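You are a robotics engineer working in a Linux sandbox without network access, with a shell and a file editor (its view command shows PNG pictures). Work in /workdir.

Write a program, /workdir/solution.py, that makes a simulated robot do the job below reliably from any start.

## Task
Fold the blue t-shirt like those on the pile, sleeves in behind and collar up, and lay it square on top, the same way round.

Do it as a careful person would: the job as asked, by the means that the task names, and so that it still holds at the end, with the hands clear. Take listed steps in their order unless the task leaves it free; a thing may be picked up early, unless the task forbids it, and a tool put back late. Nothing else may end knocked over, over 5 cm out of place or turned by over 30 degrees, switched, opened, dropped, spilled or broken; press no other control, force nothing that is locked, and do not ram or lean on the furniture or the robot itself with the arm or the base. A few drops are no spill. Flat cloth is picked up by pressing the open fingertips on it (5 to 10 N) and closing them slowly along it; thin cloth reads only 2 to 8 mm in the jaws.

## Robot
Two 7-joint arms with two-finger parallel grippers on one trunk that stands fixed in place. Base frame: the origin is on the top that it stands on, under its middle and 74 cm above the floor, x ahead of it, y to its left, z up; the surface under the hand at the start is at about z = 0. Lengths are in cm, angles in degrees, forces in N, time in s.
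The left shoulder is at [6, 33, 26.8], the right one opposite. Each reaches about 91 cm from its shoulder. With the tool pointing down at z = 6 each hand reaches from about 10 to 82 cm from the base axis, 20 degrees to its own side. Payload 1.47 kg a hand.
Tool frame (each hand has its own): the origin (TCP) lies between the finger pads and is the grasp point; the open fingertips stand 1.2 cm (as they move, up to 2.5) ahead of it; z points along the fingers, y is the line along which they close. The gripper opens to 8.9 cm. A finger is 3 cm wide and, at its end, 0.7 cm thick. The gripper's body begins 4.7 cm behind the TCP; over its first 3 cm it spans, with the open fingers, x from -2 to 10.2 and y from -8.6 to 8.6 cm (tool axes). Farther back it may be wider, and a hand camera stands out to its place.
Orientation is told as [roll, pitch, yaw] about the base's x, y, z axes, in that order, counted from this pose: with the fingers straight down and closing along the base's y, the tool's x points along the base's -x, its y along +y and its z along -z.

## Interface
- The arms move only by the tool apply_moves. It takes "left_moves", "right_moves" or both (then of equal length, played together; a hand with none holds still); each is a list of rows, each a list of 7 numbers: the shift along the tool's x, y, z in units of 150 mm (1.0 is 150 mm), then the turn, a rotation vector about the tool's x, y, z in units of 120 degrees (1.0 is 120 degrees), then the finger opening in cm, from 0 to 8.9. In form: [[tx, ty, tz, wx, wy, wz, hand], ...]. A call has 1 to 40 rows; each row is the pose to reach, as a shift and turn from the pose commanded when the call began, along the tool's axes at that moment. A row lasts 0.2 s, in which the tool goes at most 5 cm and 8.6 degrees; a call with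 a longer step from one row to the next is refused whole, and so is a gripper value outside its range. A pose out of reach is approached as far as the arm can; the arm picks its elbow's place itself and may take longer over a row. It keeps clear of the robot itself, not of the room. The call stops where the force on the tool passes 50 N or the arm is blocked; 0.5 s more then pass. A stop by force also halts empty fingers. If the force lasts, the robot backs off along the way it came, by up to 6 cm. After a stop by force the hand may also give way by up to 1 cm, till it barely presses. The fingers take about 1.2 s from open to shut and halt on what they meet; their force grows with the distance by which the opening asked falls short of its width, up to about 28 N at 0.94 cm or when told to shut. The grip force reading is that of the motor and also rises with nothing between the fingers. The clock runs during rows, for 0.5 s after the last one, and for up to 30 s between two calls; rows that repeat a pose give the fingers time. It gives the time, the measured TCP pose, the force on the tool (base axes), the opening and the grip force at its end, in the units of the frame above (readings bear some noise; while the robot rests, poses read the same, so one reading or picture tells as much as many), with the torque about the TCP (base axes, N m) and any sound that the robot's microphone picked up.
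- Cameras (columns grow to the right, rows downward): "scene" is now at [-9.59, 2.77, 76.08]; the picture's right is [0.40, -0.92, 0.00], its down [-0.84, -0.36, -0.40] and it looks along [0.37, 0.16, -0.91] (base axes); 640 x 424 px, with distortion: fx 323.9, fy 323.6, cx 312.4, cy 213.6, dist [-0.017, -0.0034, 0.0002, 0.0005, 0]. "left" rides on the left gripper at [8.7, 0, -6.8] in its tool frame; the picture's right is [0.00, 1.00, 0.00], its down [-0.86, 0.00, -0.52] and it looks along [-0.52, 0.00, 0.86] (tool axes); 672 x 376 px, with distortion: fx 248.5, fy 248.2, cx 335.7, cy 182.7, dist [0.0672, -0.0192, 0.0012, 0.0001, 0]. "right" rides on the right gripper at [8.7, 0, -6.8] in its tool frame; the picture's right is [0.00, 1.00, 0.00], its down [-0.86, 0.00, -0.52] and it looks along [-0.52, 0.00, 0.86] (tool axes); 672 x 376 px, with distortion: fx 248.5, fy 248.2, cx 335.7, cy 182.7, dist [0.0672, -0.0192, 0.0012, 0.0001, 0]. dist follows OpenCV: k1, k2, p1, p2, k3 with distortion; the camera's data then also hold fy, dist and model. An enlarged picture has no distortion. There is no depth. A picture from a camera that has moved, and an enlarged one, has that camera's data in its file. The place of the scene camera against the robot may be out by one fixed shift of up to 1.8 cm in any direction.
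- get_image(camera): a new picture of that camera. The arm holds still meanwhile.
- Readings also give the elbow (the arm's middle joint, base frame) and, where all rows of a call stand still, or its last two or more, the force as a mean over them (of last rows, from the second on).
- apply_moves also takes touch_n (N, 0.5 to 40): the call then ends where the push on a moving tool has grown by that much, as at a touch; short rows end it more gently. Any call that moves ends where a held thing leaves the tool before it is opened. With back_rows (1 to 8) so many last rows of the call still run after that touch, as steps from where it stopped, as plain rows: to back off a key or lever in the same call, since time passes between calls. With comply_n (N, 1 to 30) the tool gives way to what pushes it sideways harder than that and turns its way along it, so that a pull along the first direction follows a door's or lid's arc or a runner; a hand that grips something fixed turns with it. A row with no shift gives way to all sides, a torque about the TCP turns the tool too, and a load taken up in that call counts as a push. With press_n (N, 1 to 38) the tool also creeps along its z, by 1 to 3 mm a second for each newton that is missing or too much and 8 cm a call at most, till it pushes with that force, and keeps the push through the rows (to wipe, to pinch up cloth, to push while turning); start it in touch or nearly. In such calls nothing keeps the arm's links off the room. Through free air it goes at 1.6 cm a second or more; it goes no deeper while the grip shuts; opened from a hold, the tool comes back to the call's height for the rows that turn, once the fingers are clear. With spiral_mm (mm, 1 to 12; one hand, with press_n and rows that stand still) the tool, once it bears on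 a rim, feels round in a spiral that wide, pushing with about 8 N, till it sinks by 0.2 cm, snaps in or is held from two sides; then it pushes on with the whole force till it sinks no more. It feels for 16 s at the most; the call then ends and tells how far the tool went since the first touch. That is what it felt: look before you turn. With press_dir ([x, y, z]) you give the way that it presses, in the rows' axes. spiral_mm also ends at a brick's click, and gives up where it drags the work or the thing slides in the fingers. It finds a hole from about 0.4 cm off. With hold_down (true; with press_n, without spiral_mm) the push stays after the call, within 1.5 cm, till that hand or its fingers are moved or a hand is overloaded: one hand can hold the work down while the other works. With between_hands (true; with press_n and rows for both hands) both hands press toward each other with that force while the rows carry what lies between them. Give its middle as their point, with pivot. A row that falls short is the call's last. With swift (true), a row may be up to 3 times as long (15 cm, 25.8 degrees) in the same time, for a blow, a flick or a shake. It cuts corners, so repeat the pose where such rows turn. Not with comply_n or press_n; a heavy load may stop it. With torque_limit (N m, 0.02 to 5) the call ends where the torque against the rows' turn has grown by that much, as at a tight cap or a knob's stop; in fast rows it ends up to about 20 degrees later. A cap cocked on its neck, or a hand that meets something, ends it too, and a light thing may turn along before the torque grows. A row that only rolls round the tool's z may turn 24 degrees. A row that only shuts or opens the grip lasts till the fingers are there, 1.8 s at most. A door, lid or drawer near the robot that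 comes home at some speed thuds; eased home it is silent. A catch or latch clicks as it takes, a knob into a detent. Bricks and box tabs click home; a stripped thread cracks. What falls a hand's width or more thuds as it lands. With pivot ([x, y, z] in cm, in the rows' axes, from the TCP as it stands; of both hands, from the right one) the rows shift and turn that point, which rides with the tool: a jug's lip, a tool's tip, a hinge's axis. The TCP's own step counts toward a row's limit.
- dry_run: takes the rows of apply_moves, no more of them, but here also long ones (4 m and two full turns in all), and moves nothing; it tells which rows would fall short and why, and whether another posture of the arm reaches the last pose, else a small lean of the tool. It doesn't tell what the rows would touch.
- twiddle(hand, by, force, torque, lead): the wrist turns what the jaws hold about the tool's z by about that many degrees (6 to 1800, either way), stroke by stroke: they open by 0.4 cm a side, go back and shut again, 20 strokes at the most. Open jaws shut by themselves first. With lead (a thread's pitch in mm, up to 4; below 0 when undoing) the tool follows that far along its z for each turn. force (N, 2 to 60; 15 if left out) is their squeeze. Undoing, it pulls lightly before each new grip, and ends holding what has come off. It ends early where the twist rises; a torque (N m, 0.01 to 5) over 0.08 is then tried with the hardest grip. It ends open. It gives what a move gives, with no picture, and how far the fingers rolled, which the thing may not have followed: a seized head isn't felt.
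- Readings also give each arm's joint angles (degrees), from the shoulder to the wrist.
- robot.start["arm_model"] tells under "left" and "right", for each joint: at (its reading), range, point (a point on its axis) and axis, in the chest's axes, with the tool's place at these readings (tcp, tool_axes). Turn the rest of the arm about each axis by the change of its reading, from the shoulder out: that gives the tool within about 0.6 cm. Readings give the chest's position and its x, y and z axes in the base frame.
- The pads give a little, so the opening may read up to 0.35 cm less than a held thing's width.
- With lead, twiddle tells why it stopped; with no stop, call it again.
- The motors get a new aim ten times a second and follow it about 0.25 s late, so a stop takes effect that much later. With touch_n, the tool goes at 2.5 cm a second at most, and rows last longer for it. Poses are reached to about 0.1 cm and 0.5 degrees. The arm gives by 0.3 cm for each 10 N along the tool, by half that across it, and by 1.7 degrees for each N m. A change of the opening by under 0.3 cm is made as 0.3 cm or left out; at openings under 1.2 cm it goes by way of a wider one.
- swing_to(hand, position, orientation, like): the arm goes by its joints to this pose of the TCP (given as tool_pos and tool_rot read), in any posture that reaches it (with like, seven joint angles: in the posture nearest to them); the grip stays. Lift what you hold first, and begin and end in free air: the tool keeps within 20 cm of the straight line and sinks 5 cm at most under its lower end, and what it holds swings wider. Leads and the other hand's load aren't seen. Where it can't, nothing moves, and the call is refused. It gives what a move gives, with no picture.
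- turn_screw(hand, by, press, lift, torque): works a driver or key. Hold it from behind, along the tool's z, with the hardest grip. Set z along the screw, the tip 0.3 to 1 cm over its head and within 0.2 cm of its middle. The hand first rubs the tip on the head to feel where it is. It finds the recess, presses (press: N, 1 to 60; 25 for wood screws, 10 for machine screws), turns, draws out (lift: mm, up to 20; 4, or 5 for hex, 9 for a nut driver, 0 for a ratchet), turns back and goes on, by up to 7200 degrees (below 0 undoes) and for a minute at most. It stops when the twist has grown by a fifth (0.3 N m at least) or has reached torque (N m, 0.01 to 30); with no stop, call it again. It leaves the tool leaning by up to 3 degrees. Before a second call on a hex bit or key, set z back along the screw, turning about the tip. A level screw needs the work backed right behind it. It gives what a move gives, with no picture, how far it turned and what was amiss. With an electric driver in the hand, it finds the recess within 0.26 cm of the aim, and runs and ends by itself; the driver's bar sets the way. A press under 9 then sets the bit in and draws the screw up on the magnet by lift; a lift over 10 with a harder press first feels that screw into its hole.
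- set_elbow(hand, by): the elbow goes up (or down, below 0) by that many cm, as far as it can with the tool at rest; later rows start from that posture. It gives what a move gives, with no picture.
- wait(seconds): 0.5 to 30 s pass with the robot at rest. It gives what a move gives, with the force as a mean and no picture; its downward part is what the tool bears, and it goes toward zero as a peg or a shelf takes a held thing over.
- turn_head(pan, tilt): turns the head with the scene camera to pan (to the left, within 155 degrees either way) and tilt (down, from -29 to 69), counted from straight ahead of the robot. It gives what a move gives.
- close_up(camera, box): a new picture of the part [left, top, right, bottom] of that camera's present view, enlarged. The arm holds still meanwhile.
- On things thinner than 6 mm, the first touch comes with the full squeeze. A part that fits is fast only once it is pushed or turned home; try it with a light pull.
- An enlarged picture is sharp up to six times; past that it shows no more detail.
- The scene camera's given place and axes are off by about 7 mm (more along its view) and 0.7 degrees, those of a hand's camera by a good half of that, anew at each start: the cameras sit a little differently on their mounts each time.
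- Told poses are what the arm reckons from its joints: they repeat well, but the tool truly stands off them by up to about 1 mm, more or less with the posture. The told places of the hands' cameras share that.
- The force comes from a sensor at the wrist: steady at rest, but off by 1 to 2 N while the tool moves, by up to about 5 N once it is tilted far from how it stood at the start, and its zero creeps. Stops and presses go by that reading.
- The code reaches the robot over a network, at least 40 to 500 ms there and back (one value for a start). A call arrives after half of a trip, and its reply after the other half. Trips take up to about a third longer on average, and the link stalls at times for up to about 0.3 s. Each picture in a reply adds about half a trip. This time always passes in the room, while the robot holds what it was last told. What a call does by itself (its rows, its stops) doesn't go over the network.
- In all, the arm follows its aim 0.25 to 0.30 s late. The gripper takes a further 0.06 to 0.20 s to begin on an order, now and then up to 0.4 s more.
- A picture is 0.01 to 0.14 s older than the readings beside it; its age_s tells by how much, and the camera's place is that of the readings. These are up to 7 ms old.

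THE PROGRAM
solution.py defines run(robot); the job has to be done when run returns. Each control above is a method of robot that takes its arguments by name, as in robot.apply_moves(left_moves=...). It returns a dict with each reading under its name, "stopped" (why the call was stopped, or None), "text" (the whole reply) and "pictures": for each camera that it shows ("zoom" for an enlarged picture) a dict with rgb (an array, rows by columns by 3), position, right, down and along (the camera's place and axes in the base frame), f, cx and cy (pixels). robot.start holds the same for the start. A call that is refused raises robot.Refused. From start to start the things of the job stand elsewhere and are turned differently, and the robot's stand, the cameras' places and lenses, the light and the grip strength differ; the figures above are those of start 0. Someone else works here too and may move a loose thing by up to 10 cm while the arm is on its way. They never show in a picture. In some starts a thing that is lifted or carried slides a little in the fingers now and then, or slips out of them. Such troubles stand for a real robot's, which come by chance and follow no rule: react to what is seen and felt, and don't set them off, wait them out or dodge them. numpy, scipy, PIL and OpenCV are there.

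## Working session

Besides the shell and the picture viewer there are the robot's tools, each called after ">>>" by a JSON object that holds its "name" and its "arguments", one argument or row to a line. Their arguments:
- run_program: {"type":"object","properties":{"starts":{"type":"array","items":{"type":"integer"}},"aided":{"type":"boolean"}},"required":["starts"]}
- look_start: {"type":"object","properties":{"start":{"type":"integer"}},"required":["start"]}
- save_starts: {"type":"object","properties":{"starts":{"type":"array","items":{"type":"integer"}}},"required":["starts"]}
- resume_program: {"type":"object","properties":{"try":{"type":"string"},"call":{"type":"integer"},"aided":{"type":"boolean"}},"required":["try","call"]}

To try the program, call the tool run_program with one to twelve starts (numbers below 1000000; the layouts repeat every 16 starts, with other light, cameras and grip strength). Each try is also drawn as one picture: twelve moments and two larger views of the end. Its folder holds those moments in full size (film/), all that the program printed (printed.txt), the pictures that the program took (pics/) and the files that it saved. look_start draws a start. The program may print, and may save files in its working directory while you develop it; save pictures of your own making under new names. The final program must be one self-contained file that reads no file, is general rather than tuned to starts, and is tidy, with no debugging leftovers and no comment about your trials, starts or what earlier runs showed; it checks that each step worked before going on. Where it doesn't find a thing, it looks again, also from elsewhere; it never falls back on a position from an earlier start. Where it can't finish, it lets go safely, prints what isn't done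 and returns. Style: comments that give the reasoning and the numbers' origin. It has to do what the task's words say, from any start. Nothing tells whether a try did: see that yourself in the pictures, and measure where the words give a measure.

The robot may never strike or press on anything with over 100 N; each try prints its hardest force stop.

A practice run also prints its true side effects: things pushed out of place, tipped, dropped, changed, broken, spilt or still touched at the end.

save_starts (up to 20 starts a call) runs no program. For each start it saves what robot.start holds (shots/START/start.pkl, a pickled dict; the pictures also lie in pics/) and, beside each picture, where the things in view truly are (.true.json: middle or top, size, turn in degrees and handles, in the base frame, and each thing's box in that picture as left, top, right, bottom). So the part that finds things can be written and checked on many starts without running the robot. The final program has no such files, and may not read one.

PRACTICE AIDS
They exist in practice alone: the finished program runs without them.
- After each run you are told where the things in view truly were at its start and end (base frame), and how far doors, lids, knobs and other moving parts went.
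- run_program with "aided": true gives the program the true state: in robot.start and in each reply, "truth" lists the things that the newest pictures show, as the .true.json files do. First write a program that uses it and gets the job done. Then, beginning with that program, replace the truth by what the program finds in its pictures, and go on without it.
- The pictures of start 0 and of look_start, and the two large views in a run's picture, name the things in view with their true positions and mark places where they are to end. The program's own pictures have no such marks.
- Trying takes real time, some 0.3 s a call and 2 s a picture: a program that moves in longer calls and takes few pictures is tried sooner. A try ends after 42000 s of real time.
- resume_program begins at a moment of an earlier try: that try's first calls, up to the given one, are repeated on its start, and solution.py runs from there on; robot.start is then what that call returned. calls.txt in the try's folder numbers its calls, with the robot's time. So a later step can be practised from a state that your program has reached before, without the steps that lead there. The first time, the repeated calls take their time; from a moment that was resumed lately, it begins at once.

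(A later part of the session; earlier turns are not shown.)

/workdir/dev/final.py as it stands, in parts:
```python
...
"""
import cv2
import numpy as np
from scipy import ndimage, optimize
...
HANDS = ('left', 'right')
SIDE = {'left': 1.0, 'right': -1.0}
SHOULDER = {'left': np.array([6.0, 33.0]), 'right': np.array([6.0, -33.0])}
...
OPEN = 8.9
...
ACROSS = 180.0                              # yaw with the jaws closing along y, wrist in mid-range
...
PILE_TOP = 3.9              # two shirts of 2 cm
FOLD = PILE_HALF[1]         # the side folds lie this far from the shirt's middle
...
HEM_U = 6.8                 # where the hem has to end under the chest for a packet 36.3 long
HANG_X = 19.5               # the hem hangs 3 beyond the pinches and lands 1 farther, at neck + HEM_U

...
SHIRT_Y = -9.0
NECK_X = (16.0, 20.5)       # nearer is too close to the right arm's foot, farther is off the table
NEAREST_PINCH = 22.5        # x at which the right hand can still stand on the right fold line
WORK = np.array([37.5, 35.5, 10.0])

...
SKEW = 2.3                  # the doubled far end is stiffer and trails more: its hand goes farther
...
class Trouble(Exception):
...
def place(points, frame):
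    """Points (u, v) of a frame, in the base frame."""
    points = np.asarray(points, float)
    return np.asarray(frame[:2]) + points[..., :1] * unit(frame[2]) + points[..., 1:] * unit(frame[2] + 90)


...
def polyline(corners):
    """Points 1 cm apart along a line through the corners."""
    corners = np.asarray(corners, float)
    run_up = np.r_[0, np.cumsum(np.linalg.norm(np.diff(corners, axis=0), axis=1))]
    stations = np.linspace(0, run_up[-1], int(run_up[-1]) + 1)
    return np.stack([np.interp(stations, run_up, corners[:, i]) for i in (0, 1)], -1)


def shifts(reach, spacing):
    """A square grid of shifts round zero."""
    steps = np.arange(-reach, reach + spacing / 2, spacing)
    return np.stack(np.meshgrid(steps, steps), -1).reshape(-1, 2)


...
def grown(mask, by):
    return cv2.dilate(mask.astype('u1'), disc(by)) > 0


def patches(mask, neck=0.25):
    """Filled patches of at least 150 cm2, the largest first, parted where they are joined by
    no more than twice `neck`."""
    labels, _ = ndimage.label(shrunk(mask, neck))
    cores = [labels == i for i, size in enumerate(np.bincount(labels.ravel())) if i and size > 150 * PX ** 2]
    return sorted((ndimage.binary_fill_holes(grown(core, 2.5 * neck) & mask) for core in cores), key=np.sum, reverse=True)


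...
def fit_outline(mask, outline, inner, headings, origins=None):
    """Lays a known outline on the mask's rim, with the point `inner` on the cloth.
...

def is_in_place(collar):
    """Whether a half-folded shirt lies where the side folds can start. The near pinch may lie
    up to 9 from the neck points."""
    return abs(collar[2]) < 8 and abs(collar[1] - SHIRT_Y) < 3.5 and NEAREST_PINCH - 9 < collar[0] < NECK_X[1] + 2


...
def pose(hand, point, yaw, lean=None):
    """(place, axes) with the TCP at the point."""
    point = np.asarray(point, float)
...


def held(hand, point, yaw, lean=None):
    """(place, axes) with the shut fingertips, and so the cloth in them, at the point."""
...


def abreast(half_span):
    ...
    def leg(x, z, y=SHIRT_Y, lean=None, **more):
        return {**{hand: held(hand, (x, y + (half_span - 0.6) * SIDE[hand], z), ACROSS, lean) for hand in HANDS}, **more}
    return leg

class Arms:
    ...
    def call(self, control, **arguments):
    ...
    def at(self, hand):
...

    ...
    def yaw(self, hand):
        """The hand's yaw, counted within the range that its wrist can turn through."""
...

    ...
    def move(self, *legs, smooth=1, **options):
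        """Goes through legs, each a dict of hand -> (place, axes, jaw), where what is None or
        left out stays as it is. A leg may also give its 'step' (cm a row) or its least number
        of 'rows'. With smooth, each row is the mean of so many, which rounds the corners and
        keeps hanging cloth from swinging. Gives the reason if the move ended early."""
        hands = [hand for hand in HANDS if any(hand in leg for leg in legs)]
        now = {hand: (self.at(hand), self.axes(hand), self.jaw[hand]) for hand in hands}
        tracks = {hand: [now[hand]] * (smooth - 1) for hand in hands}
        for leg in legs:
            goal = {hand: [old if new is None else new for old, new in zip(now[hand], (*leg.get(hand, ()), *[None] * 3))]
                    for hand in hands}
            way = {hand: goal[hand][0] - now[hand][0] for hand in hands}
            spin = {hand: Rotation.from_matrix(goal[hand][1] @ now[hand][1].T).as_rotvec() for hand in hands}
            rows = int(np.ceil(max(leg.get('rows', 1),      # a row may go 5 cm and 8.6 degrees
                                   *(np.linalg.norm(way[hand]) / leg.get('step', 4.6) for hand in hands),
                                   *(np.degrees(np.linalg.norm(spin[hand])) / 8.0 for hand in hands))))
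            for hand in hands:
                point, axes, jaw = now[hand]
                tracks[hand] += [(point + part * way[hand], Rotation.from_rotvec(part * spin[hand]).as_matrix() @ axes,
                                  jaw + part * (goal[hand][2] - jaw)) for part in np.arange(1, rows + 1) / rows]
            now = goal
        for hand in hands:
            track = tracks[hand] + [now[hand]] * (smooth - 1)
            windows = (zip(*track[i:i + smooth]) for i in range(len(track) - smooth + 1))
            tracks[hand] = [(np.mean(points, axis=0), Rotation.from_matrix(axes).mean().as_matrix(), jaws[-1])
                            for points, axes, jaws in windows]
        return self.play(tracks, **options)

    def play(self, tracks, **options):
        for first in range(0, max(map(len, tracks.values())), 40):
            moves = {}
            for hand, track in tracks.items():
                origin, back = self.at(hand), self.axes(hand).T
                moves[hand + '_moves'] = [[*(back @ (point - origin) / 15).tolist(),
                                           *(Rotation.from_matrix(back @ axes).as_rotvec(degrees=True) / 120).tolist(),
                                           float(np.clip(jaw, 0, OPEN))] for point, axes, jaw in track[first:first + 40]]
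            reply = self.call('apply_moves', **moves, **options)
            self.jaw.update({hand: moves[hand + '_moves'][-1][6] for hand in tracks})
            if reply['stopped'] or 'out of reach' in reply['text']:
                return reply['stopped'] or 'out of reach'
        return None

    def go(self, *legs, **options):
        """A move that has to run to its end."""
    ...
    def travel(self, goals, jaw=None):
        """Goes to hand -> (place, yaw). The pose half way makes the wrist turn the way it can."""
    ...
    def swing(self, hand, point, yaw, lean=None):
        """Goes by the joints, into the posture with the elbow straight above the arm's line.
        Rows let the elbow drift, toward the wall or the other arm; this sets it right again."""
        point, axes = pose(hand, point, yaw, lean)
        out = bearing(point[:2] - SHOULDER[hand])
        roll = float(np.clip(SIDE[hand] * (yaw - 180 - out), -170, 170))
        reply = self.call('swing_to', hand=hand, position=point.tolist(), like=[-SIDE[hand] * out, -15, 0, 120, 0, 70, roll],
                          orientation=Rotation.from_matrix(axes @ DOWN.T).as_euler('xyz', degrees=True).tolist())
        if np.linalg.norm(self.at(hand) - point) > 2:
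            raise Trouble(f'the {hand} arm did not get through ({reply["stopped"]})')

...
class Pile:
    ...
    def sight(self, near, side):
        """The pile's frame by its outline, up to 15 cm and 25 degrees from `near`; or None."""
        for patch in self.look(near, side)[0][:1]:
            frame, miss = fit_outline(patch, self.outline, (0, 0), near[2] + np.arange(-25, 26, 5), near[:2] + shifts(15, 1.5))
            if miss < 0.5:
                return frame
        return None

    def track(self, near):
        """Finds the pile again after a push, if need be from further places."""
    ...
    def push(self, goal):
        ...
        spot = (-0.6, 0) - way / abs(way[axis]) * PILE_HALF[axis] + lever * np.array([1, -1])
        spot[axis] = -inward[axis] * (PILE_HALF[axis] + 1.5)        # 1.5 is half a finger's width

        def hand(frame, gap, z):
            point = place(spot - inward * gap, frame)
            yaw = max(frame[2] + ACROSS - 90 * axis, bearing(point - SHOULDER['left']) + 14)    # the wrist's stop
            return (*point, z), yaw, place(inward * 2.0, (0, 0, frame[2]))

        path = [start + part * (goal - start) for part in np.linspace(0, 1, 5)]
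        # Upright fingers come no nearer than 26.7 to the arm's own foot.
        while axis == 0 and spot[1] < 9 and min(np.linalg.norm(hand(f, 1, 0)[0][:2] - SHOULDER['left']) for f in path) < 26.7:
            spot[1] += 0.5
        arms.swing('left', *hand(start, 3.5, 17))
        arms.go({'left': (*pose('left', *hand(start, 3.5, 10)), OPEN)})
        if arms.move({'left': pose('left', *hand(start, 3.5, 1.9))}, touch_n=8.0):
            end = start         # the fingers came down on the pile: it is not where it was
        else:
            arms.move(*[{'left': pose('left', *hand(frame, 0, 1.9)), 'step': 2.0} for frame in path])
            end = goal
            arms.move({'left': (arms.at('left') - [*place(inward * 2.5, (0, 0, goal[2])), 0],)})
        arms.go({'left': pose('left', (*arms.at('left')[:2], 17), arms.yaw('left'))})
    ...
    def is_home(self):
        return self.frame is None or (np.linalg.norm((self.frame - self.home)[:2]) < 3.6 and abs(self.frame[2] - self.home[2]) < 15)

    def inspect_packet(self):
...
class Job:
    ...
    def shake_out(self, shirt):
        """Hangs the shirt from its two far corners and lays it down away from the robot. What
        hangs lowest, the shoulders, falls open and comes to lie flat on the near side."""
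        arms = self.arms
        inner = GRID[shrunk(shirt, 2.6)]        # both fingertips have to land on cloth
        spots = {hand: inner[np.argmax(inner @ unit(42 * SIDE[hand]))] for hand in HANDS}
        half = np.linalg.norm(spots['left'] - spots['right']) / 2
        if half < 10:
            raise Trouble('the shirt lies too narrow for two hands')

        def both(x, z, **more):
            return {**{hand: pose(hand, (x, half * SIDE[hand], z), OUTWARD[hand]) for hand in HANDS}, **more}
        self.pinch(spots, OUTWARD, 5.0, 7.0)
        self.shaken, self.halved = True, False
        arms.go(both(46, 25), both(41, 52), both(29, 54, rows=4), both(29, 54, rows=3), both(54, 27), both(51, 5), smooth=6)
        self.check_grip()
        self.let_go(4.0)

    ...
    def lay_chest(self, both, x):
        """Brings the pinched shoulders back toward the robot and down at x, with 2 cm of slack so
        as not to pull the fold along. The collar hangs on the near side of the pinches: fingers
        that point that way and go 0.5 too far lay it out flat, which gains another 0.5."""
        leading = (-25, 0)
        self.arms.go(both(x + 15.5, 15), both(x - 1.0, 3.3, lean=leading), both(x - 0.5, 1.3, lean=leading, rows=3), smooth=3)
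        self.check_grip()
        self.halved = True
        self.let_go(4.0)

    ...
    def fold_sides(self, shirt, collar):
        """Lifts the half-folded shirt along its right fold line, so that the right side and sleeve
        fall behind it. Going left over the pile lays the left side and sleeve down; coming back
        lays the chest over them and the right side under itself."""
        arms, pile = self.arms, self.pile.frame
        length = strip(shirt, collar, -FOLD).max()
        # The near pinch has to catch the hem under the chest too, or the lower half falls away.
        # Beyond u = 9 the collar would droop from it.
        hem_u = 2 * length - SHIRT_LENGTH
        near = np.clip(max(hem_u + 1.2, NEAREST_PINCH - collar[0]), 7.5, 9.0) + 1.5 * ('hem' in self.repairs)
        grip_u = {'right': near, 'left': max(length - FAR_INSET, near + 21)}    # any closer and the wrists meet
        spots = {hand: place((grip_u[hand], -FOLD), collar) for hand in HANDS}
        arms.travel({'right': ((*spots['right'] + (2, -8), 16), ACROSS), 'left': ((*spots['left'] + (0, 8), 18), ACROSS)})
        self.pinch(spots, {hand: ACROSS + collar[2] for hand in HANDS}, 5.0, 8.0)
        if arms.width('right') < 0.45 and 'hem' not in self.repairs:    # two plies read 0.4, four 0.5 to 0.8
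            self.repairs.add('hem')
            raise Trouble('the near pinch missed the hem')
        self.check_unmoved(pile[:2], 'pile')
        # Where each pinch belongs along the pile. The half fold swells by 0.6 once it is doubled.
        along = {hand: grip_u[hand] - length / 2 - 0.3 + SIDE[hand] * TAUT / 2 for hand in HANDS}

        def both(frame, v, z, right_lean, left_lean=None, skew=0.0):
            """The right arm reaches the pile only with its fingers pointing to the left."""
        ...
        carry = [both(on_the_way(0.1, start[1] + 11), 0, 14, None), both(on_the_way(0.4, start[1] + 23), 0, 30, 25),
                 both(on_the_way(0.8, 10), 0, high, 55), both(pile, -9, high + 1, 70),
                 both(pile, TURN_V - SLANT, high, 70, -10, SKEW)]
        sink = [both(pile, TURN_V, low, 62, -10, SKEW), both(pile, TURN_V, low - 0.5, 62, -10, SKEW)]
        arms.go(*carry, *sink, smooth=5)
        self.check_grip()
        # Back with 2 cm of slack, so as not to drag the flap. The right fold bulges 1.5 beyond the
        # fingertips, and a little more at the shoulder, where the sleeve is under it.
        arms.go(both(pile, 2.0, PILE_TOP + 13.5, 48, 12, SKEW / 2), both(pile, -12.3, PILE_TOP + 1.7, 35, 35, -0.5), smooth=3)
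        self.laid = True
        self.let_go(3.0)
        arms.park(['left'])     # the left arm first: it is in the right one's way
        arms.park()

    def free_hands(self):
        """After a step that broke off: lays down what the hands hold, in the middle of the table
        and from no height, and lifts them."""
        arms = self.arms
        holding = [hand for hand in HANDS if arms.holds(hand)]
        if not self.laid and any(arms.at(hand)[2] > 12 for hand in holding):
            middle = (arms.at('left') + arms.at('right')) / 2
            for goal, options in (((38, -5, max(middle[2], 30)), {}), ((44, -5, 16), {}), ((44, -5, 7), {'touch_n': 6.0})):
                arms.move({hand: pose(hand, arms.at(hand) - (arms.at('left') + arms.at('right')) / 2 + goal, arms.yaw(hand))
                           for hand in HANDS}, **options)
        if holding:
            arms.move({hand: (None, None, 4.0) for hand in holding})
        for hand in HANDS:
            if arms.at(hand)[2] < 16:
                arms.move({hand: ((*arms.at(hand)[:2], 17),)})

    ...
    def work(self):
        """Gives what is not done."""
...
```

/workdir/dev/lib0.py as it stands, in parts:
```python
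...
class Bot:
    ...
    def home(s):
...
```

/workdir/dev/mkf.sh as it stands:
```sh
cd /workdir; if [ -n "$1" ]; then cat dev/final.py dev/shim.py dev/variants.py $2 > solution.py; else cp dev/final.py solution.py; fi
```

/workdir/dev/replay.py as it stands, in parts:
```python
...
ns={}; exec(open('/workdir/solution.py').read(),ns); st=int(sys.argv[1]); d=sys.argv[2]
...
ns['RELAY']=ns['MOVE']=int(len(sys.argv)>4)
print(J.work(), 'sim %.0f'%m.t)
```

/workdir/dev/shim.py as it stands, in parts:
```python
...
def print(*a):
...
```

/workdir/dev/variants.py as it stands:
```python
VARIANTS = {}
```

```bash
cd /workdir; python3 - <<'EOF'
s=open('dev/final.py').read()
def rep(a,b):
    global s
    assert s.count(a)==1,(s.count(a),a)
    s=s.replace(a,b)
rep("# the hem hangs 3 beyond the pinches and lands 1 farther, at neck + HEM_U","# the hem lands 5 beyond the hands, and so HEM_U from the middle of NECK_X")
rep('''    return sorted((ndimage.binary_fill_holes(grown(core, 2.5 * neck) & mask) for core in cores), key=np.sum, reverse=True)
''','''    filled = [ndimage.binary_fill_holes(grown(core, 2.5 * neck) & mask) for core in cores]
    return sorted(filled, key=np.sum, reverse=True)
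''')
rep('''        return {**{hand: held(hand, (x, y + (half_span - 0.6) * SIDE[hand], z), ACROSS, lean) for hand in HANDS}, **more}
''','''        poses = {hand: held(hand, (x, y + (half_span - 0.6) * SIDE[hand], z), ACROSS, lean) for hand in HANDS}
        return {**poses, **more}
''')
rep('''            goal = {hand: [old if new is None else new for old, new in zip(now[hand], (*leg.get(hand, ()), *[None] * 3))]
                    for hand in hands}
''','''            goal = {hand: [old if new is None else new for old, new in zip_longest(now[hand], leg.get(hand, ()))]
                    for hand in hands}
''')
rep('''import cv2
import numpy''','''from itertools import zip_longest

import cv2
import numpy''')
rep('''                                           float(np.clip(jaw, 0, OPEN))] for point, axes, jaw in track[first:first + 40]]
''','''                                           float(np.clip(jaw, 0, OPEN))]
                                          for point, axes, jaw in track[first:first + 40]]
''')
rep('''        reply = self.call('swing_to', hand=hand, position=point.tolist(), like=[-SIDE[hand] * out, -15, 0, 120, 0, 70, roll],
''','''        posture = [-SIDE[hand] * out, -15, 0, 120, 0, 70, roll]
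        reply = self.call('swing_to', hand=hand, position=point.tolist(), like=posture,
''')
rep('''            frame, miss = fit_outline(patch, self.outline, (0, 0), near[2] + np.arange(-25, 26, 5), near[:2] + shifts(15, 1.5))
''','''            frame, miss = fit_outline(patch, self.outline, (0, 0), near[2] + np.arange(-25, 26, 5),
                                      near[:2] + shifts(15, 1.5))
''')
rep('''        path = [start + part * (goal - start) for part in np.linspace(0, 1, 5)]
        # Upright fingers come no nearer than 26.7 to the arm's own foot.
        while axis == 0 and spot[1] < 9 and min(np.linalg.norm(hand(f, 1, 0)[0][:2] - SHOULDER['left']) for f in path) < 26.7:
            spot[1] += 0.5
''','''        def too_near(frame):
            """Upright fingers come no nearer than 26.7 to the arm's own foot."""
            return np.linalg.norm(hand(frame, 1, 0)[0][:2] - SHOULDER['left']) < 26.7

        path = [start + part * (goal - start) for part in np.linspace(0, 1, 5)]
        while axis == 0 and spot[1] < 9 and any(map(too_near, path)):
            spot[1] += 0.5
''')
rep('''        return self.frame is None or (np.linalg.norm((self.frame - self.home)[:2]) < 3.6 and abs(self.frame[2] - self.home[2]) < 15)
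''','''        """Within the 5 cm and 30 degrees allowed, with room for the camera's error."""
        if self.frame is None:
            return True
        return np.linalg.norm((self.frame - self.home)[:2]) < 3.6 and abs(self.frame[2] - self.home[2]) < 15
''')
rep('''        arms.go(both(46, 25), both(41, 52), both(29, 54, rows=4), both(29, 54, rows=3), both(54, 27), both(51, 5), smooth=6)
''','''        # Doubled over, it hangs about 45 long. It is swung in, left to settle, and laid outward.
        arms.go(both(46, 25), both(41, 52), both(29, 54, rows=4), both(29, 54, rows=3),
                both(54, 27), both(51, 5), smooth=6)
''')
rep('''        self.arms.go(both(x + 15.5, 15), both(x - 1.0, 3.3, lean=leading), both(x - 0.5, 1.3, lean=leading, rows=3), smooth=3)
''','''        self.arms.go(both(x + 15.5, 15), both(x - 1.0, 3.3, lean=leading),
                     both(x - 0.5, 1.3, lean=leading, rows=3), smooth=3)
''')
rep('''        arms.travel({'right': ((*spots['right'] + (2, -8), 16), ACROSS), 'left': ((*spots['left'] + (0, 8), 18), ACROSS)})
''','''        arms.travel({'right': ((*spots['right'] + (2, -8), 16), ACROSS),
                     'left': ((*spots['left'] + (0, 8), 18), ACROSS)})
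''')
rep('''        arms.go(both(pile, 2.0, PILE_TOP + 13.5, 48, 12, SKEW / 2), both(pile, -12.3, PILE_TOP + 1.7, 35, 35, -0.5), smooth=3)
''','''        arms.go(both(pile, 2.0, PILE_TOP + 13.5, 48, 12, SKEW / 2),
                both(pile, -12.3, PILE_TOP + 1.7, 35, 35, -0.5), smooth=3)
''')
rep('''            middle = (arms.at('left') + arms.at('right')) / 2
            for goal, options in (((38, -5, max(middle[2], 30)), {}), ((44, -5, 16), {}), ((44, -5, 7), {'touch_n': 6.0})):
                arms.move({hand: pose(hand, arms.at(hand) - (arms.at('left') + arms.at('right')) / 2 + goal, arms.yaw(hand))
                           for hand in HANDS}, **options)
''','''            def carry_to(goal, **options):
                way = goal - (arms.at('left') + arms.at('right')) / 2
                arms.move({hand: pose(hand, arms.at(hand) + way, arms.yaw(hand)) for hand in HANDS}, **options)

            carry_to((38, -5, max((arms.at('left')[2] + arms.at('right')[2]) / 2, 30)))
            carry_to((44, -5, 16))
            carry_to((44, -5, 7), touch_n=6.0)
''')
open('dev/final.py','w').write(s)
EOF
awk 'length>120{print FILENAME": "FNR": "length": "$0}' dev/final.py; grep -h "grip:shake_out" runs/028*/log.txt | head -3 | cut -c1-250; sh dev/mkf.sh dev; python3 dev/replay.py 1 runs/022_start33; python3 dev/replay.py 1 runs/022_start33 v r | tail -5; rm -f log.txt
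```

```text
grip:shake_out t=28/441 [51, 22, 5] F[-0.1, -0.4, 2.3] w0.70 e[19, 31, 54] | [51, -22, 5] F[0.1, 0.2, 0.8] w0.70 e[19, -31, 53] [[48.3, -22.2, 0.5], [46.2, 19.1, 0.7], [41.2, 27.5, 1.4], [43.5, -24.4, 0.1]] [31.2, 0.6, 0.2] 5.9
grip:shake_out t=30/457 [51, 21, 5] F[-0.4, -0.1, 3.4] w0.67 e[19, 30, 53] | [51, -21, 5] F[0.6, 0.6, 2.5] w0.44 e[19, -31, 53] [[47.9, -23.1, 1.0], [47.9, 20.6, 0.5], [40.5, 27.0, 0.7], [41.1, -23.1, 0.1]] [29.5, 2.5, 0.2] 6.4
grip:shake_out t=33/524 [51, 22, 5] F[0.2, -0.9, 1.5] w0.68 e[19, 30, 53] | [51, -22, 5] F[0.3, 0.3, 1.1] w0.51 e[19, -31, 53] [[45.9, -20.5, 0.5], [47.8, 19.9, 0.6], [45.1, 24.9, 0.1], [41.6, -24.0, 0.1]] [30.2, 1.4, 0.2] 5.5
[] sim 170
   mock call 83 left err=0 ang=0 ex=15 ey=49 j4=144 j4m=109 j6=41 j7=37 j5=2 gap=66 [40. 53.  2.]
   mock call 84 left err=0 ang=0 ex=17 ey=49 j4=140 j4m=140 j6=28 j7=35 j5=2 gap=66 [42. 53.  2.]
   mock call 85 left err=0 ang=0 ex=8 ey=49 j4=140 j4m=134 j6=52 j7=37 j5=1 gap=66 [42. 53. 17.]
   mock call 87 left err=0 ang=0 ex=-1 ey=43 j4=116 j4m=110 j6=92 j7=89 j5=10 gap=54 [42. 27. 36.]
[] sim 206
```

```bash
cd /workdir; python3 - <<'EOF'
s=open('dev/final.py').read()
a="        # Doubled over, it hangs about 45 long. It is swung in, left to settle, and laid outward.\n"
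assert a in s
s=s.replace(a,"        # Up till it is clear of the table, in toward the robot, a pause to settle, and out again.\n")
open('dev/final.py','w').write(s)
EOF
sh dev/mkf.sh dev; cat > /tmp/rp2.py <<'EOF'
src=open('/workdir/dev/replay.py').read()
src=src.replace("print(J.work()","""_fs=ns['Job'].fold_sides
def fs(self,shirt,collar):
    import os
    dx,dy,da=[float(x) for x in os.environ['C'].split()]
    sh=np.roll(shirt,(int(round((dx-collar[0])*4)),int(round((dy-collar[1])*4))),(0,1)); print('FOLD SIDES'); _fs(self,sh,np.array([dx,dy,da]))
ns['Job'].fold_sides=fs
print(J.work()""")
exec(src)
EOF
for c in "13.6 -9 0" "13.6 -12 -6" "13.6 -6 6"; do echo "== $c"; C="$c" python3 /tmp/rp2.py 1 runs/022_start33 v | sed -n '/FOLD SIDES/,$p' | head -14; done; rm -f log.txt
```

```text
== 13.6 -9 0
FOLD SIDES
   mock call 39 left err=0 ang=0 ex=1 ey=34 j4=119 j4m=84 j6=82 j7=97 j5=9 gap=19 [ 44. -15.  18.]
   mock call 39 right err=0 ang=0 ex=-3 ey=-28 j4=151 j4m=120 j6=86 j7=89 j5=3 gap=19 [ 25. -31.  16.]
   mock call 40 left err=0 ang=0 ex=21 ey=18 j4=80 j4m=67 j6=65 j7=63 j5=13 gap=16 [ 44. -23.  10.]
   mock call 40 right err=0 ang=0 ex=-7 ey=-26 j4=170 j4m=157 j6=77 j7=20 j5=8 gap=16 [ 23. -23.  10.]
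   mock call 41 left err=0 ang=0 ex=22 ey=13 j4=69 j4m=68 j6=61 j7=64 j5=14 gap=16 [ 44. -23.   4.]
   mock call 41 right err=0 ang=0 ex=-4 ey=-26 j4=174 j4m=172 j6=52 j7=19 j5=9 gap=16 [ 23. -23.   4.]
   mock call 42 left err=0 ang=0 ex=22 ey=12 j4=69 j4m=69 j6=58 j7=64 j5=14 gap=16 [ 44. -23.   4.]
   mock call 42 right err=0 ang=0 ex=-1 ey=-26 j4=174 j4m=174 j6=43 j7=18 j5=9 gap=16 [ 23. -23.   4.]
   mock call 43 left err=0 ang=0 ex=22 ey=12 j4=69 j4m=69 j6=58 j7=63 j5=13 gap=16 [ 44. -23.   4.]
   mock call 43 right err=0 ang=0 ex=-1 ey=-26 j4=174 j4m=174 j6=43 j7=18 j5=9 gap=16 [ 23. -23.   4.]
   mock call 44 left err=0 ang=0 ex=10 ey=56 j4=98 j4m=71 j6=102 j7=63 j5=12 gap=16 [47. 56. 34.]
   mock call 44 right err=0 ang=0 ex=-5 ey=22 j4=173 j4m=69 j6=71 j7=40 j5=78 gap=16 [26. 45. 33.]
   mock call 45 left err=0 ang=0 ex=9 ey=54 j4=122 j4m=101 j6=82 j7=53 j5=32 gap=20 [55. 25.  8.]
== 13.6 -12 -6
FOLD SIDES
   mock call 39 left err=0 ang=0 ex=1 ey=34 j4=118 j4m=69 j6=82 j7=97 j5=13 gap=19 [ 43. -21.  18.]
   mock call 39 right err=0 ang=0 ex=-3 ey=-29 j4=153 j4m=120 j6=88 j7=88 j5=5 gap=19 [ 23. -35.  16.]
   mock call 40 left err=0 ang=0 ex=20 ey=14 j4=65 j4m=53 j6=69 j7=64 j5=22 gap=13 [ 21. -27.  10.] [ 43. -29.  10.] GAP
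   mock call 40 right err=0 ang=0 ex=-9 ey=-30 j4=172 j4m=160 j6=79 j7=18 j5=4 gap=13 [ 21. -27.  10.] [ 21. -27.  10.] WALL GAP
   mock call 41 left err=0 ang=0 ex=21 ey=9 j4=55 j4m=54 j6=62 j7=66 j5=22 gap=13 [ 21. -27.   7.] [ 43. -29.   4.] GAP
   mock call 41 right err=0 ang=0 ex=-6 ey=-29 j4=176 j4m=174 j6=58 j7=17 j5=6 gap=13 [ 21. -27.   7.] [ 21. -27.   4.] J4 GAP
   mock call 42 left err=0 ang=0 ex=21 ey=9 j4=55 j4m=55 j6=59 j7=66 j5=22 gap=14 [ 21. -27.   4.] [ 43. -29.   4.] GAP
   mock call 42 right err=0 ang=0 ex=-2 ey=-29 j4=176 j4m=176 j6=48 j7=16 j5=6 gap=14 [ 21. -27.   4.] [ 21. -27.   4.] J4 GAP
   mock call 43 left err=0 ang=0 ex=21 ey=9 j4=55 j4m=55 j6=59 j7=65 j5=21 gap=14 [ 21. -27.   4.] [ 43. -29.   4.] GAP
   mock call 43 right err=0 ang=0 ex=-2 ey=-29 j4=176 j4m=176 j6=48 j7=16 j5=6 gap=14 [ 21. -27.   4.] [ 21. -27.   4.] J4 GAP
   mock call 44 left err=0 ang=0 ex=11 ey=56 j4=98 j4m=57 j6=103 j7=65 j5=21 gap=14 [ 21. -27.   5.] [47. 56. 34.] GAP
   mock call 44 right err=0 ang=0 ex=-8 ey=22 j4=175 j4m=70 j6=78 j7=43 j5=79 gap=14 [ 21. -27.   5.] [25. 45. 33.] WALL J4 GAP
   mock call 45 left err=0 ang=0 ex=9 ey=54 j4=121 j4m=100 j6=82 j7=53 j5=32 gap=20 [55. 25.  8.]
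== 13.6 -6 6
FOLD SIDES
   mock call 39 left err=0 ang=0 ex=1 ey=34 j4=119 j4m=96 j6=82 j7=96 j5=6 gap=20 [45. -9. 18.]
   mock call 39 right err=0 ang=0 ex=-3 ey=-26 j4=149 j4m=120 j6=85 j7=90 j5=3 gap=20 [ 26. -27.  16.]
   mock call 40 left err=0 ang=0 ex=20 ey=21 j4=92 j4m=82 j6=61 j7=63 j5=9 gap=18 [ 45. -17.  10.]
   mock call 40 right err=0 ang=0 ex=-5 ey=-22 j4=168 j4m=155 j6=73 j7=22 j5=9 gap=18 [ 24. -19.  10.]
   mock call 41 left err=0 ang=0 ex=22 ey=16 j4=84 j4m=84 j6=55 j7=64 j5=10 gap=18 [ 45. -17.   4.]
   mock call 41 right err=0 ang=0 ex=-2 ey=-22 j4=171 j4m=170 j6=46 j7=21 j5=10 gap=18 [ 24. -19.   4.]
   mock call 42 left err=0 ang=0 ex=23 ey=15 j4=84 j4m=84 j6=52 j7=64 j5=10 gap=18 [ 45. -17.   4.]
   mock call 42 right err=0 ang=0 ex=1 ey=-22 j4=171 j4m=171 j6=37 j7=21 j5=10 gap=18 [ 24. -19.   4.]
   mock call 43 left err=0 ang=0 ex=23 ey=15 j4=84 j4m=84 j6=52 j7=63 j5=9 gap=18 [ 45. -17.   4.]
   mock call 43 right err=0 ang=0 ex=1 ey=-22 j4=171 j4m=171 j6=37 j7=21 j5=10 gap=18 [ 24. -19.   4.]
   mock call 44 left err=0 ang=0 ex=11 ey=56 j4=103 j4m=72 j6=103 j7=63 j5=10 gap=18 [47. 56. 34.]
   mock call 44 right err=0 ang=0 ex=-2 ey=22 j4=170 j4m=68 j6=63 j7=38 j5=78 gap=18 [26. 45. 33.]
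   mock call 45 left err=0 ang=0 ex=9 ey=54 j4=121 j4m=101 j6=82 j7=53 j5=32 gap=20 [55. 25.  8.]
```

```bash
cd /workdir; python3 - <<'EOF'
s=open('dev/final.py').read()
def rep(a,b):
    global s
    assert s.count(a)==1,(s.count(a),a)
    s=s.replace(a,b)
rep('''NEAREST_PINCH = 22.5        # x at which the right hand can still stand on the right fold line
''','')
rep('''def is_in_place(collar):
    """Whether a half-folded shirt lies where the side folds can start. The near pinch may lie
    up to 9 from the neck points."""
    return abs(collar[2]) < 8 and abs(collar[1] - SHIRT_Y) < 3.5 and NEAREST_PINCH - 9 < collar[0] < NECK_X[1] + 2
''','''def nearest_pinch(collar):
    """The least u at which the right hand can stand on the right fold line. Nearer than 19.2 to
    its own foot, the elbow is folded to its stop."""
    line = polyline([(0, -FOLD), (30, -FOLD)])
    too_near = np.linalg.norm(place(line, collar) - SHOULDER['right'], axis=1) < 19.2
    return line[too_near, 0].max(initial=0) + 0.5


def is_in_place(collar):
    """Whether a half-folded shirt lies where the side folds can start."""
    return (abs(collar[2]) < 8 and abs(collar[1] - SHIRT_Y) < 3.5
            and collar[0] < NECK_X[1] + 2 and nearest_pinch(collar) < 10)
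''')
rep('''        near = np.clip(max(hem_u + 1.2, NEAREST_PINCH - collar[0]), 7.5, 9.0) + 1.5 * ('hem' in self.repairs)
''','''        near = max(np.clip(hem_u + 1.2, 7.5, 9.0) + 1.5 * ('hem' in self.repairs), nearest_pinch(collar))
''')
open('dev/final.py','w').write(s)
EOF
sh dev/mkf.sh; python3 - <<'EOF'
import numpy as np
ns={}; exec(open('/workdir/solution.py').read(),ns)
for c in [(17,-9,0),(16,-9,0),(14.94,-9.28,0),(13.6,-9,0),(13,-9,0),(15,-12,-6),(16,-10.5,-3),(8,-9,0),(21,-9,0)]:
    print(c, ns['nearest_pinch'](np.array(c,float)), ns['is_in_place'](np.array(c,float)))
EOF
sh dev/mkf.sh dev; python3 dev/replay.py 1 runs/022_start33; rm -f log.txt; sh dev/mkf.sh; python3 -m pyflakes solution.py 2>&1 | head; md5sum solution.py
```

```text
(17, -9, 0) 5.5 True
(16, -9, 0) 6.5 True
(14.94, -9.28, 0) 7.5 True
(13.6, -9, 0) 8.5 True
(13, -9, 0) 9.5 True
(15, -12, -6) 10.5 False
(16, -10.5, -3) 8.5 True
(8, -9, 0) 14.5 False
(21, -9, 0) 1.5 True
[] sim 170
python3.13: No module named pyflakes
1d85e289deabaf502e355f9c293c50ee  solution.py
```

>>> {"name": "run_program", "arguments": {
  "starts": [96,97,98,99,100,101,102,103,104,105,106,107]
}}

```text
start 96: the program ran to its end; ended at 225 s after 92 calls; force stops 0; side effects: none; picture: runs/029_start96/film.png
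truly, at the start (base frame, cm): blue t-shirt middle [29.4, 14.8, 0.8], its own corners (two of the hem, then the upper outer ends) [[41.3, -8.5, 1.6], [46.5, 27.2, 1.6], [20.7, 43.6, 0.3], [17.8, 2.8, 0.9]], the middle of its top edge [10.5, 13.8, 0.6], 55% lying open; folded blue t-shirt middle [26.3, 74.7, 2.9], turned 74.0 degrees; folded blue t-shirt middle [24.9, 74.0, 0.9], turned 71.0 degrees
truly, at the end (base frame, cm): blue t-shirt middle [29.2, 73.4, 5.2], its own corners (two of the hem, then the upper outer ends) [[15.2, 68.8, 4.3], [17.9, 75.3, 4.1], [21.1, 69.2, 4.0], [25.8, 78.8, 4.8]], the middle of its top edge [11.8, 78.1, 4.1], 28% lying open
The shirt lies folded on the pile.

start 97: the program ran to its end; ended at 238 s after 90 calls; force stops 0; side effects: none; picture: runs/029_start97/film.png
truly, at the start (base frame, cm): blue t-shirt middle [27.6, -5.7, 0.8], its own corners (two of the hem, then the upper outer ends) [[46.4, -23.9, 1.6], [39.9, 11.5, 1.6], [10.1, 18.8, 0.3], [20.5, -20.8, 0.9]], the middle of its top edge [10.0, -12.7, 0.6], 55% lying open
truly, at the end (base frame, cm): blue t-shirt middle [22.3, 59.1, 5.5], its own corners (two of the hem, then the upper outer ends) [[11.5, 58.6, 4.4], [13.3, 63.6, 4.6], [17.5, 55.4, 4.0], [21.9, 52.8, 5.4]], the middle of its top edge [3.5, 61.2, 4.1], 30% lying open
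The shirt lies folded on the pile.

start 98: the program ran to its end; ended at 214 s after 90 calls; force stops 0; side effects: none; picture: runs/029_start98/film.png
truly, at the start (base frame, cm): blue t-shirt middle [31.8, 4.5, 0.8], its own corners (two of the hem, then the upper outer ends) [[49.5, -14.8, 1.6], [45.1, 21.0, 1.6], [15.7, 30.0, 0.3], [23.8, -10.1, 0.9]], the middle of its top edge [13.8, -1.4, 0.6], 55% lying open; folded blue t-shirt middle [23.0, 59.2, 2.9], turned 85.0 degrees; folded blue t-shirt middle [21.3, 59.6, 0.9], turned 83.0 degrees
truly, at the end (base frame, cm): blue t-shirt middle [26.7, 59.5, 5.1], its own corners (two of the hem, then the upper outer ends) [[14.1, 56.6, 4.3], [17.5, 60.3, 4.5], [21.2, 55.0, 4.0], [25.2, 54.5, 5.8]], the middle of its top edge [6.9, 59.3, 4.1], 31% lying open
The shirt lies folded on the pile.

start 99: the program ran to its end; ended at 165 s after 74 calls; force stops 0; side effects: none; picture: runs/029_start99/film.png
truly, at the start (base frame, cm): blue t-shirt middle [30.1, -3.5, 0.8], its own corners (two of the hem, then the upper outer ends) [[51.4, -18.8, 1.6], [39.8, 15.4, 1.6], [9.2, 18.2, 0.3], [25.3, -19.4, 0.9]], the middle of its top edge [13.7, -13.0, 0.6], 55% lying open
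truly, at the end (base frame, cm): blue t-shirt middle [39.3, 55.6, 5.0], its own corners (two of the hem, then the upper outer ends) [[27.9, 51.5, 4.7], [26.4, 59.7, 4.9], [29.5, 50.7, 4.0], [34.5, 60.4, 4.9]], the middle of its top edge [20.8, 56.3, 4.1], 29% lying open; folded blue t-shirt middle [36.9, 55.7, 2.9], turned 86.0 degrees
The shirt lies folded on the pile.

start 100: the program ran to its end; ended at 157 s after 74 calls; force stops 0; side effects: none; picture: runs/029_start100/film.png
truly, at the start (base frame, cm): blue t-shirt middle [33.6, 11.5, 0.8], its own corners (two of the hem, then the upper outer ends) [[52.2, -6.9, 1.6], [46.1, 28.6, 1.6], [16.4, 36.3, 0.3], [26.3, -3.4, 0.9]], the middle of its top edge [15.9, 4.8, 0.6], 55% lying open; folded blue t-shirt middle [31.3, 64.1, 2.9], turned 95.0 degrees; folded blue t-shirt middle [29.8, 63.0, 0.9], turned 93.0 degrees
truly, at the end (base frame, cm): blue t-shirt middle [33.2, 63.5, 5.2], its own corners (two of the hem, then the upper outer ends) [[20.7, 54.8, 4.8], [22.2, 63.9, 5.0], [27.5, 57.0, 4.0], [27.5, 67.1, 5.3]], the middle of its top edge [14.3, 62.8, 4.1], 29% lying open
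The shirt lies folded on the pile.

start 101: the program ran to its end; ended at 171 s after 74 calls; force stops 0; side effects: none; picture: runs/029_start101/film.png
truly, at the start (base frame, cm): blue t-shirt middle [33.3, 12.5, 0.8], its own corners (two of the hem, then the upper outer ends) [[50.9, -6.9, 1.6], [46.6, 28.9, 1.6], [17.4, 38.1, 0.3], [25.2, -2.1, 0.9]], the middle of its top edge [15.3, 6.6, 0.6], 55% lying open; folded blue t-shirt middle [31.6, 62.3, 2.9], turned 85.0 degrees; folded blue t-shirt middle [29.9, 62.6, 0.9], turned 82.0 degrees
truly, at the end (base frame, cm): blue t-shirt middle [34.1, 61.3, 5.2], its own corners (two of the hem, then the upper outer ends) [[20.7, 56.1, 4.1], [21.4, 62.0, 4.2], [24.5, 55.2, 4.0], [35.2, 50.9, 4.8]], the middle of its top edge [16.1, 62.8, 4.1], 28% lying open
The shirt lies folded on the pile.

start 102: the program ran to its end; ended at 170 s after 74 calls; force stops 0; side effects: none; picture: runs/029_start102/film.png
truly, at the start (base frame, cm): blue t-shirt middle [35.1, 8.6, 0.8], its own corners (two of the hem, then the upper outer ends) [[53.8, -9.8, 1.6], [47.5, 25.7, 1.6], [17.8, 33.2, 0.3], [27.9, -6.5, 0.9]], the middle of its top edge [17.5, 1.7, 0.6], 55% lying open; folded blue t-shirt middle [38.4, 62.0, 2.9], turned 94.0 degrees; folded blue t-shirt middle [36.9, 61.2, 0.9], turned 91.0 degrees
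truly, at the end (base frame, cm): blue t-shirt middle [39.7, 61.0, 5.2], its own corners (two of the hem, then the upper outer ends) [[32.6, 49.6, 4.4], [28.7, 58.9, 4.8], [31.4, 53.0, 4.0], [42.3, 49.2, 5.6]], the middle of its top edge [21.5, 60.7, 4.1], 28% lying open
The shirt lies folded on the pile.

start 103: the program ran to its end; ended at 202 s after 90 calls; force stops 0; side effects: none; picture: runs/029_start103/film.png
truly, at the start (base frame, cm): blue t-shirt middle [32.0, 0.4, 0.8], its own corners (two of the hem, then the upper outer ends) [[50.0, -18.6, 1.6], [45.0, 17.1, 1.6], [15.6, 25.6, 0.3], [24.3, -14.4, 0.9]], the middle of its top edge [14.2, -5.9, 0.6], 55% lying open; folded blue t-shirt middle [29.6, 58.9, 2.9], turned 74.0 degrees; folded blue t-shirt middle [28.1, 58.2, 0.9], turned 72.0 degrees
truly, at the end (base frame, cm): blue t-shirt middle [31.6, 58.7, 5.2], its own corners (two of the hem, then the upper outer ends) [[19.5, 56.6, 4.7], [20.6, 66.5, 4.3], [25.0, 56.6, 4.0], [29.6, 47.4, 4.6]], the middle of its top edge [13.3, 62.2, 4.1], 30% lying open
The shirt lies folded on the pile.

start 104: the program ran to its end; ended at 238 s after 90 calls; force stops 0; side effects: none; picture: runs/029_start104/film.png
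truly, at the start (base frame, cm): blue t-shirt middle [31.7, -3.1, 0.8], its own corners (two of the hem, then the upper outer ends) [[46.4, -24.8, 1.6], [47.3, 11.2, 1.6], [19.6, 24.4, 0.3], [21.7, -16.5, 0.9]], the middle of its top edge [13.1, -6.4, 0.6], 55% lying open
truly, at the end (base frame, cm): blue t-shirt middle [24.9, 59.6, 5.1], its own corners (two of the hem, then the upper outer ends) [[14.9, 52.4, 5.3], [13.3, 59.0, 5.2], [20.7, 53.0, 4.0], [16.7, 62.5, 4.9]], the middle of its top edge [7.6, 53.3, 4.1], 30% lying open
The shirt lies folded on the pile.

start 105: the program ran to its end; ended at 173 s after 74 calls; force stops 0; side effects: none; picture: runs/029_start105/film.png
truly, at the start (base frame, cm): blue t-shirt middle [28.1, -3.6, 0.8], its own corners (two of the hem, then the upper outer ends) [[47.2, -21.6, 1.6], [40.2, 13.8, 1.6], [10.4, 20.7, 0.3], [21.2, -18.7, 0.9]], the middle of its top edge [10.6, -10.8, 0.6], 55% lying open
truly, at the end (base frame, cm): blue t-shirt middle [36.3, 58.0, 5.0], its own corners (two of the hem, then the upper outer ends) [[23.8, 52.9, 4.1], [22.6, 61.4, 4.2], [30.2, 52.5, 4.0], [30.0, 62.6, 4.8]], the middle of its top edge [17.6, 55.6, 4.1], 30% lying open
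The shirt lies folded on the pile.

start 106: the program ran to its end; ended at 177 s after 74 calls; force stops 0; side effects: none; picture: runs/029_start106/film.png
truly, at the start (base frame, cm): blue t-shirt middle [27.5, -4.9, 0.8], its own corners (two of the hem, then the upper outer ends) [[47.8, -21.4, 1.6], [38.3, 13.4, 1.6], [7.9, 18.0, 0.3], [21.7, -20.5, 0.9]], the middle of its top edge [10.6, -13.4, 0.6], 55% lying open
truly, at the end (base frame, cm): blue t-shirt middle [31.0, 57.7, 5.1], its own corners (two of the hem, then the upper outer ends) [[19.6, 49.0, 4.8], [20.3, 55.9, 4.4], [22.4, 50.1, 4.5], [25.4, 60.8, 4.9]], the middle of its top edge [12.5, 57.2, 4.1], 29% lying open
The shirt lies folded on the pile.

start 107: the program ran to its end; ended at 238 s after 92 calls; force stops 0; side effects: none; picture: runs/029_start107/film.png
truly, at the start (base frame, cm): blue t-shirt middle [33.7, 19.1, 0.8], its own corners (two of the hem, then the upper outer ends) [[49.0, -2.1, 1.6], [48.8, 33.9, 1.6], [20.8, 46.3, 0.3], [24.1, 5.5, 0.9]], the middle of its top edge [15.2, 15.3, 0.6], 55% lying open
truly, at the end (base frame, cm): blue t-shirt middle [29.8, 74.7, 5.1], its own corners (two of the hem, then the upper outer ends) [[18.8, 69.9, 5.3], [19.6, 80.7, 4.3], [22.1, 72.2, 4.0], [23.6, 81.0, 4.9]], the middle of its top edge [12.1, 79.6, 4.1], 30% lying open
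The shirt lies folded on the pile.
```

```bash
cd /workdir; md5sum solution.py; cat dev/ev.py | head -60; cat dev/vis.py | head -50; ls runs/029_start96 runs/029_start96/film runs/029_start96/pics | head -120; tail -30 runs/029_start96/calls.txt | cut -c1-160
```

```text
1d85e289deabaf502e355f9c293c50ee  solution.py
"""ev.py run starts... : the placed picture in the true pile's frame, with the true outline"""
import sys, glob, re; sys.path.insert(0,'/workdir/dev')
from vis import *
def frame_view(p, fr, z, s=9, U=25, Vv=20):
    us=U-(np.arange(2*U*s)+.5)/s; vs=Vv-(np.arange(2*Vv*s)+.5)/s
    u,v=np.meshgrid(us,vs,indexing='ij'); a=np.radians(fr[2])
    P=np.stack([fr[0]+u*np.cos(a)-v*np.sin(a), fr[1]+u*np.sin(a)+v*np.cos(a), np.full_like(u,z)],-1)
    x,y=project(p,P); im=cv2.remap(p['rgb'],x.astype('f4'),y.astype('f4'),cv2.INTER_CUBIC)
    im=(255*(im/255.)**0.7).astype('u1')
    for (l,w,c) in ((18.6,14.3,(255,0,0)),):
        cv2.rectangle(im,(int((Vv-w)*s),int((U-l)*s)),(int((Vv+w)*s),int((U+l)*s)),c,1)
    return im
if __name__=='__main__':
    run=sys.argv[1]; which=sys.argv[2]; ims=[]
    for st in sys.argv[3:]:
        d=f'runs/{run}_start{st}'
        lines=[l for l in open(d+'/log.txt') if l.startswith(which+' [')]
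        if not lines: continue
        m=re.search(r'\(\[([-\d.]+), ([-\d.]+)\], ([-\d.]+)\)',lines[-1]); fr=[float(m[1]),float(m[2]),float(m[3])-90]
        zs=[f for f in sorted(glob.glob(d+'/pics/*_zoom.png')) if load(f)['position'][0]>15]
        im=frame_view(load(zs[-1 if which=='end' else 0]),fr,5.5)
        cv2.putText(im,st,(5,18),0,.6,(255,255,255),2); ims.append(im)
    cols=4
    while len(ims)%cols: ims.append(ims[0]*0)
    Image.fromarray(np.vstack([np.hstack(ims[i:i+cols]) for i in range(0,len(ims),cols)])).save('/tmp/m.png')
import numpy as np, cv2, json, pickle
from PIL import Image
def project(p,P):
    d=np.asarray(P,float)-np.asarray(p['position'])
    z=d@np.asarray(p['along']); zz=np.maximum(z,1e-3)
    x=d@np.asarray(p['right'])/zz; y=d@np.asarray(p['down'])/zz
    k=p.get('dist')
    ok=z>1
    if k is not None:
        r2=x*x+y*y; ok=ok&(r2<3.0)
        g=1+k[0]*r2+k[1]*r2**2+k[4]*r2**3
        x,y=x*g+2*k[2]*x*y+k[3]*(r2+2*x*x), y*g+k[2]*(r2+2*y*y)+2*k[3]*x*y
    u=p['f']*x+p['cx']; v=p.get('fy',p['f'])*y+p['cy']
    return np.where(ok,u,-1e4),np.where(ok,v,-1e4)
def ortho(p,z=0.5,x0=-25,x1=75,y0=-65,y1=100,s=6):
    xs=x1-(np.arange(int((x1-x0)*s))+.5)/s; ys=y1-(np.arange(int((y1-y0)*s))+.5)/s
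    X,Y=np.meshgrid(xs,ys,indexing='ij')
    u,v=project(p,np.stack([X,Y,np.full_like(X,z)],-1))
    return cv2.remap(p['rgb'],u.astype('f4'),v.astype('f4'),cv2.INTER_LINEAR)
def grid(im,x0=-25,x1=75,y0=-65,y1=100,s=6,step=10):
    im=np.ascontiguousarray(im); ov=im.copy()
    for x in range(int(np.ceil(x0/step))*step,int(x1)+1,step):
        r=int((x1-x)*s); cv2.line(ov,(0,r),(im.shape[1],r),(255,255,255),1); cv2.putText(im,str(x),(2,r-2),0,.4,(255,255,0),1);cv2.putText(ov,str(x),(2,r-2),0,.4,(255,255,0),1)
    for y in range(int(np.ceil(y0/step))*step,int(y1)+1,step):
        c=int((y1-y)*s); cv2.line(ov,(c,0),(c,im.shape[0]),(255,255,255),1); cv2.putText(im,str(y),(c+2,12),0,.4,(255,255,0),1);cv2.putText(ov,str(y),(c+2,12),0,.4,(255,255,0),1)
    return cv2.addWeighted(im,.75,ov,.25,0)
def load(path):
    if path.endswith('.pkl'): return pickle.load(open(path,'rb'))
    p=json.load(open(path[:-4]+'.json')); p['rgb']=np.array(Image.open(path).convert('RGB')); return p
runs/029_start96:
calls.txt
film
film.png
pics
printed.txt
solution.py

runs/029_start96/film:
00_0s.png
01_15s.png
02_34s.png
03_49s.png
04_65s.png
05_82s.png
06_93s.png
07_119s.png
08_141s.png
09_166s.png
10_201s.png
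11_225s.png

runs/029_start96/pics:
000_left.json
000_left.png
000_right.json
000_right.png
000_scene.json
000_scene.png
005_scene.json
005_scene.png
006_left.json
006_left.png
007_right.json
007_right.png
009_scene.json
009_scene.png
019_scene.json
019_scene.png
020_left.json
020_left.png
021_right.json
021_right.png
023_scene.json
023_scene.png
033_scene.json
033_scene.png
038_scene.json
038_scene.png
039_left.json
039_left.png
040_right.json
040_right.png
042_left.json
042_left.png
045_left.json
045_left.png
056_left.json
056_left.png
067_left.json
067_left.png
069_left.json
069_left.png
073_scene.json
073_scene.png
074_left.json
074_left.png
075_right.json
075_right.png
078_scene.json
078_scene.png
082_scene.json
082_scene.png
092_left.json
092_left.png
102_left.json
102_left.png
111_left.json
111_left.png
63 149.3 s apply_moves
64 152.2 s apply_moves
65 154.7 s apply_moves
66 155.1 s get_image
67 162.2 s apply_moves
68 165.6 s apply_moves
69 167.6 s apply_moves
70 171.1 s apply_moves
71 175.1 s apply_moves
72 176.7 s swing_to
73 178.1 s swing_to
74 178.5 s get_image
75 182.5 s swing_to
76 183.9 s apply_moves
77 188.0 s apply_moves
78 193.3 s apply_moves
79 194.5 s apply_moves
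80 196.1 s apply_moves
81 200.8 s swing_to
82 201.1 s get_image
83 204.3 s swing_to
84 205.7 s apply_moves
85 209.8 s apply_moves
86 212.7 s apply_moves
87 213.9 s apply_moves
88 215.6 s apply_moves
89 218.6 s swing_to
90 219.0 s get_image
91 222.8 s apply_moves
92 224.7 s swing_to
```

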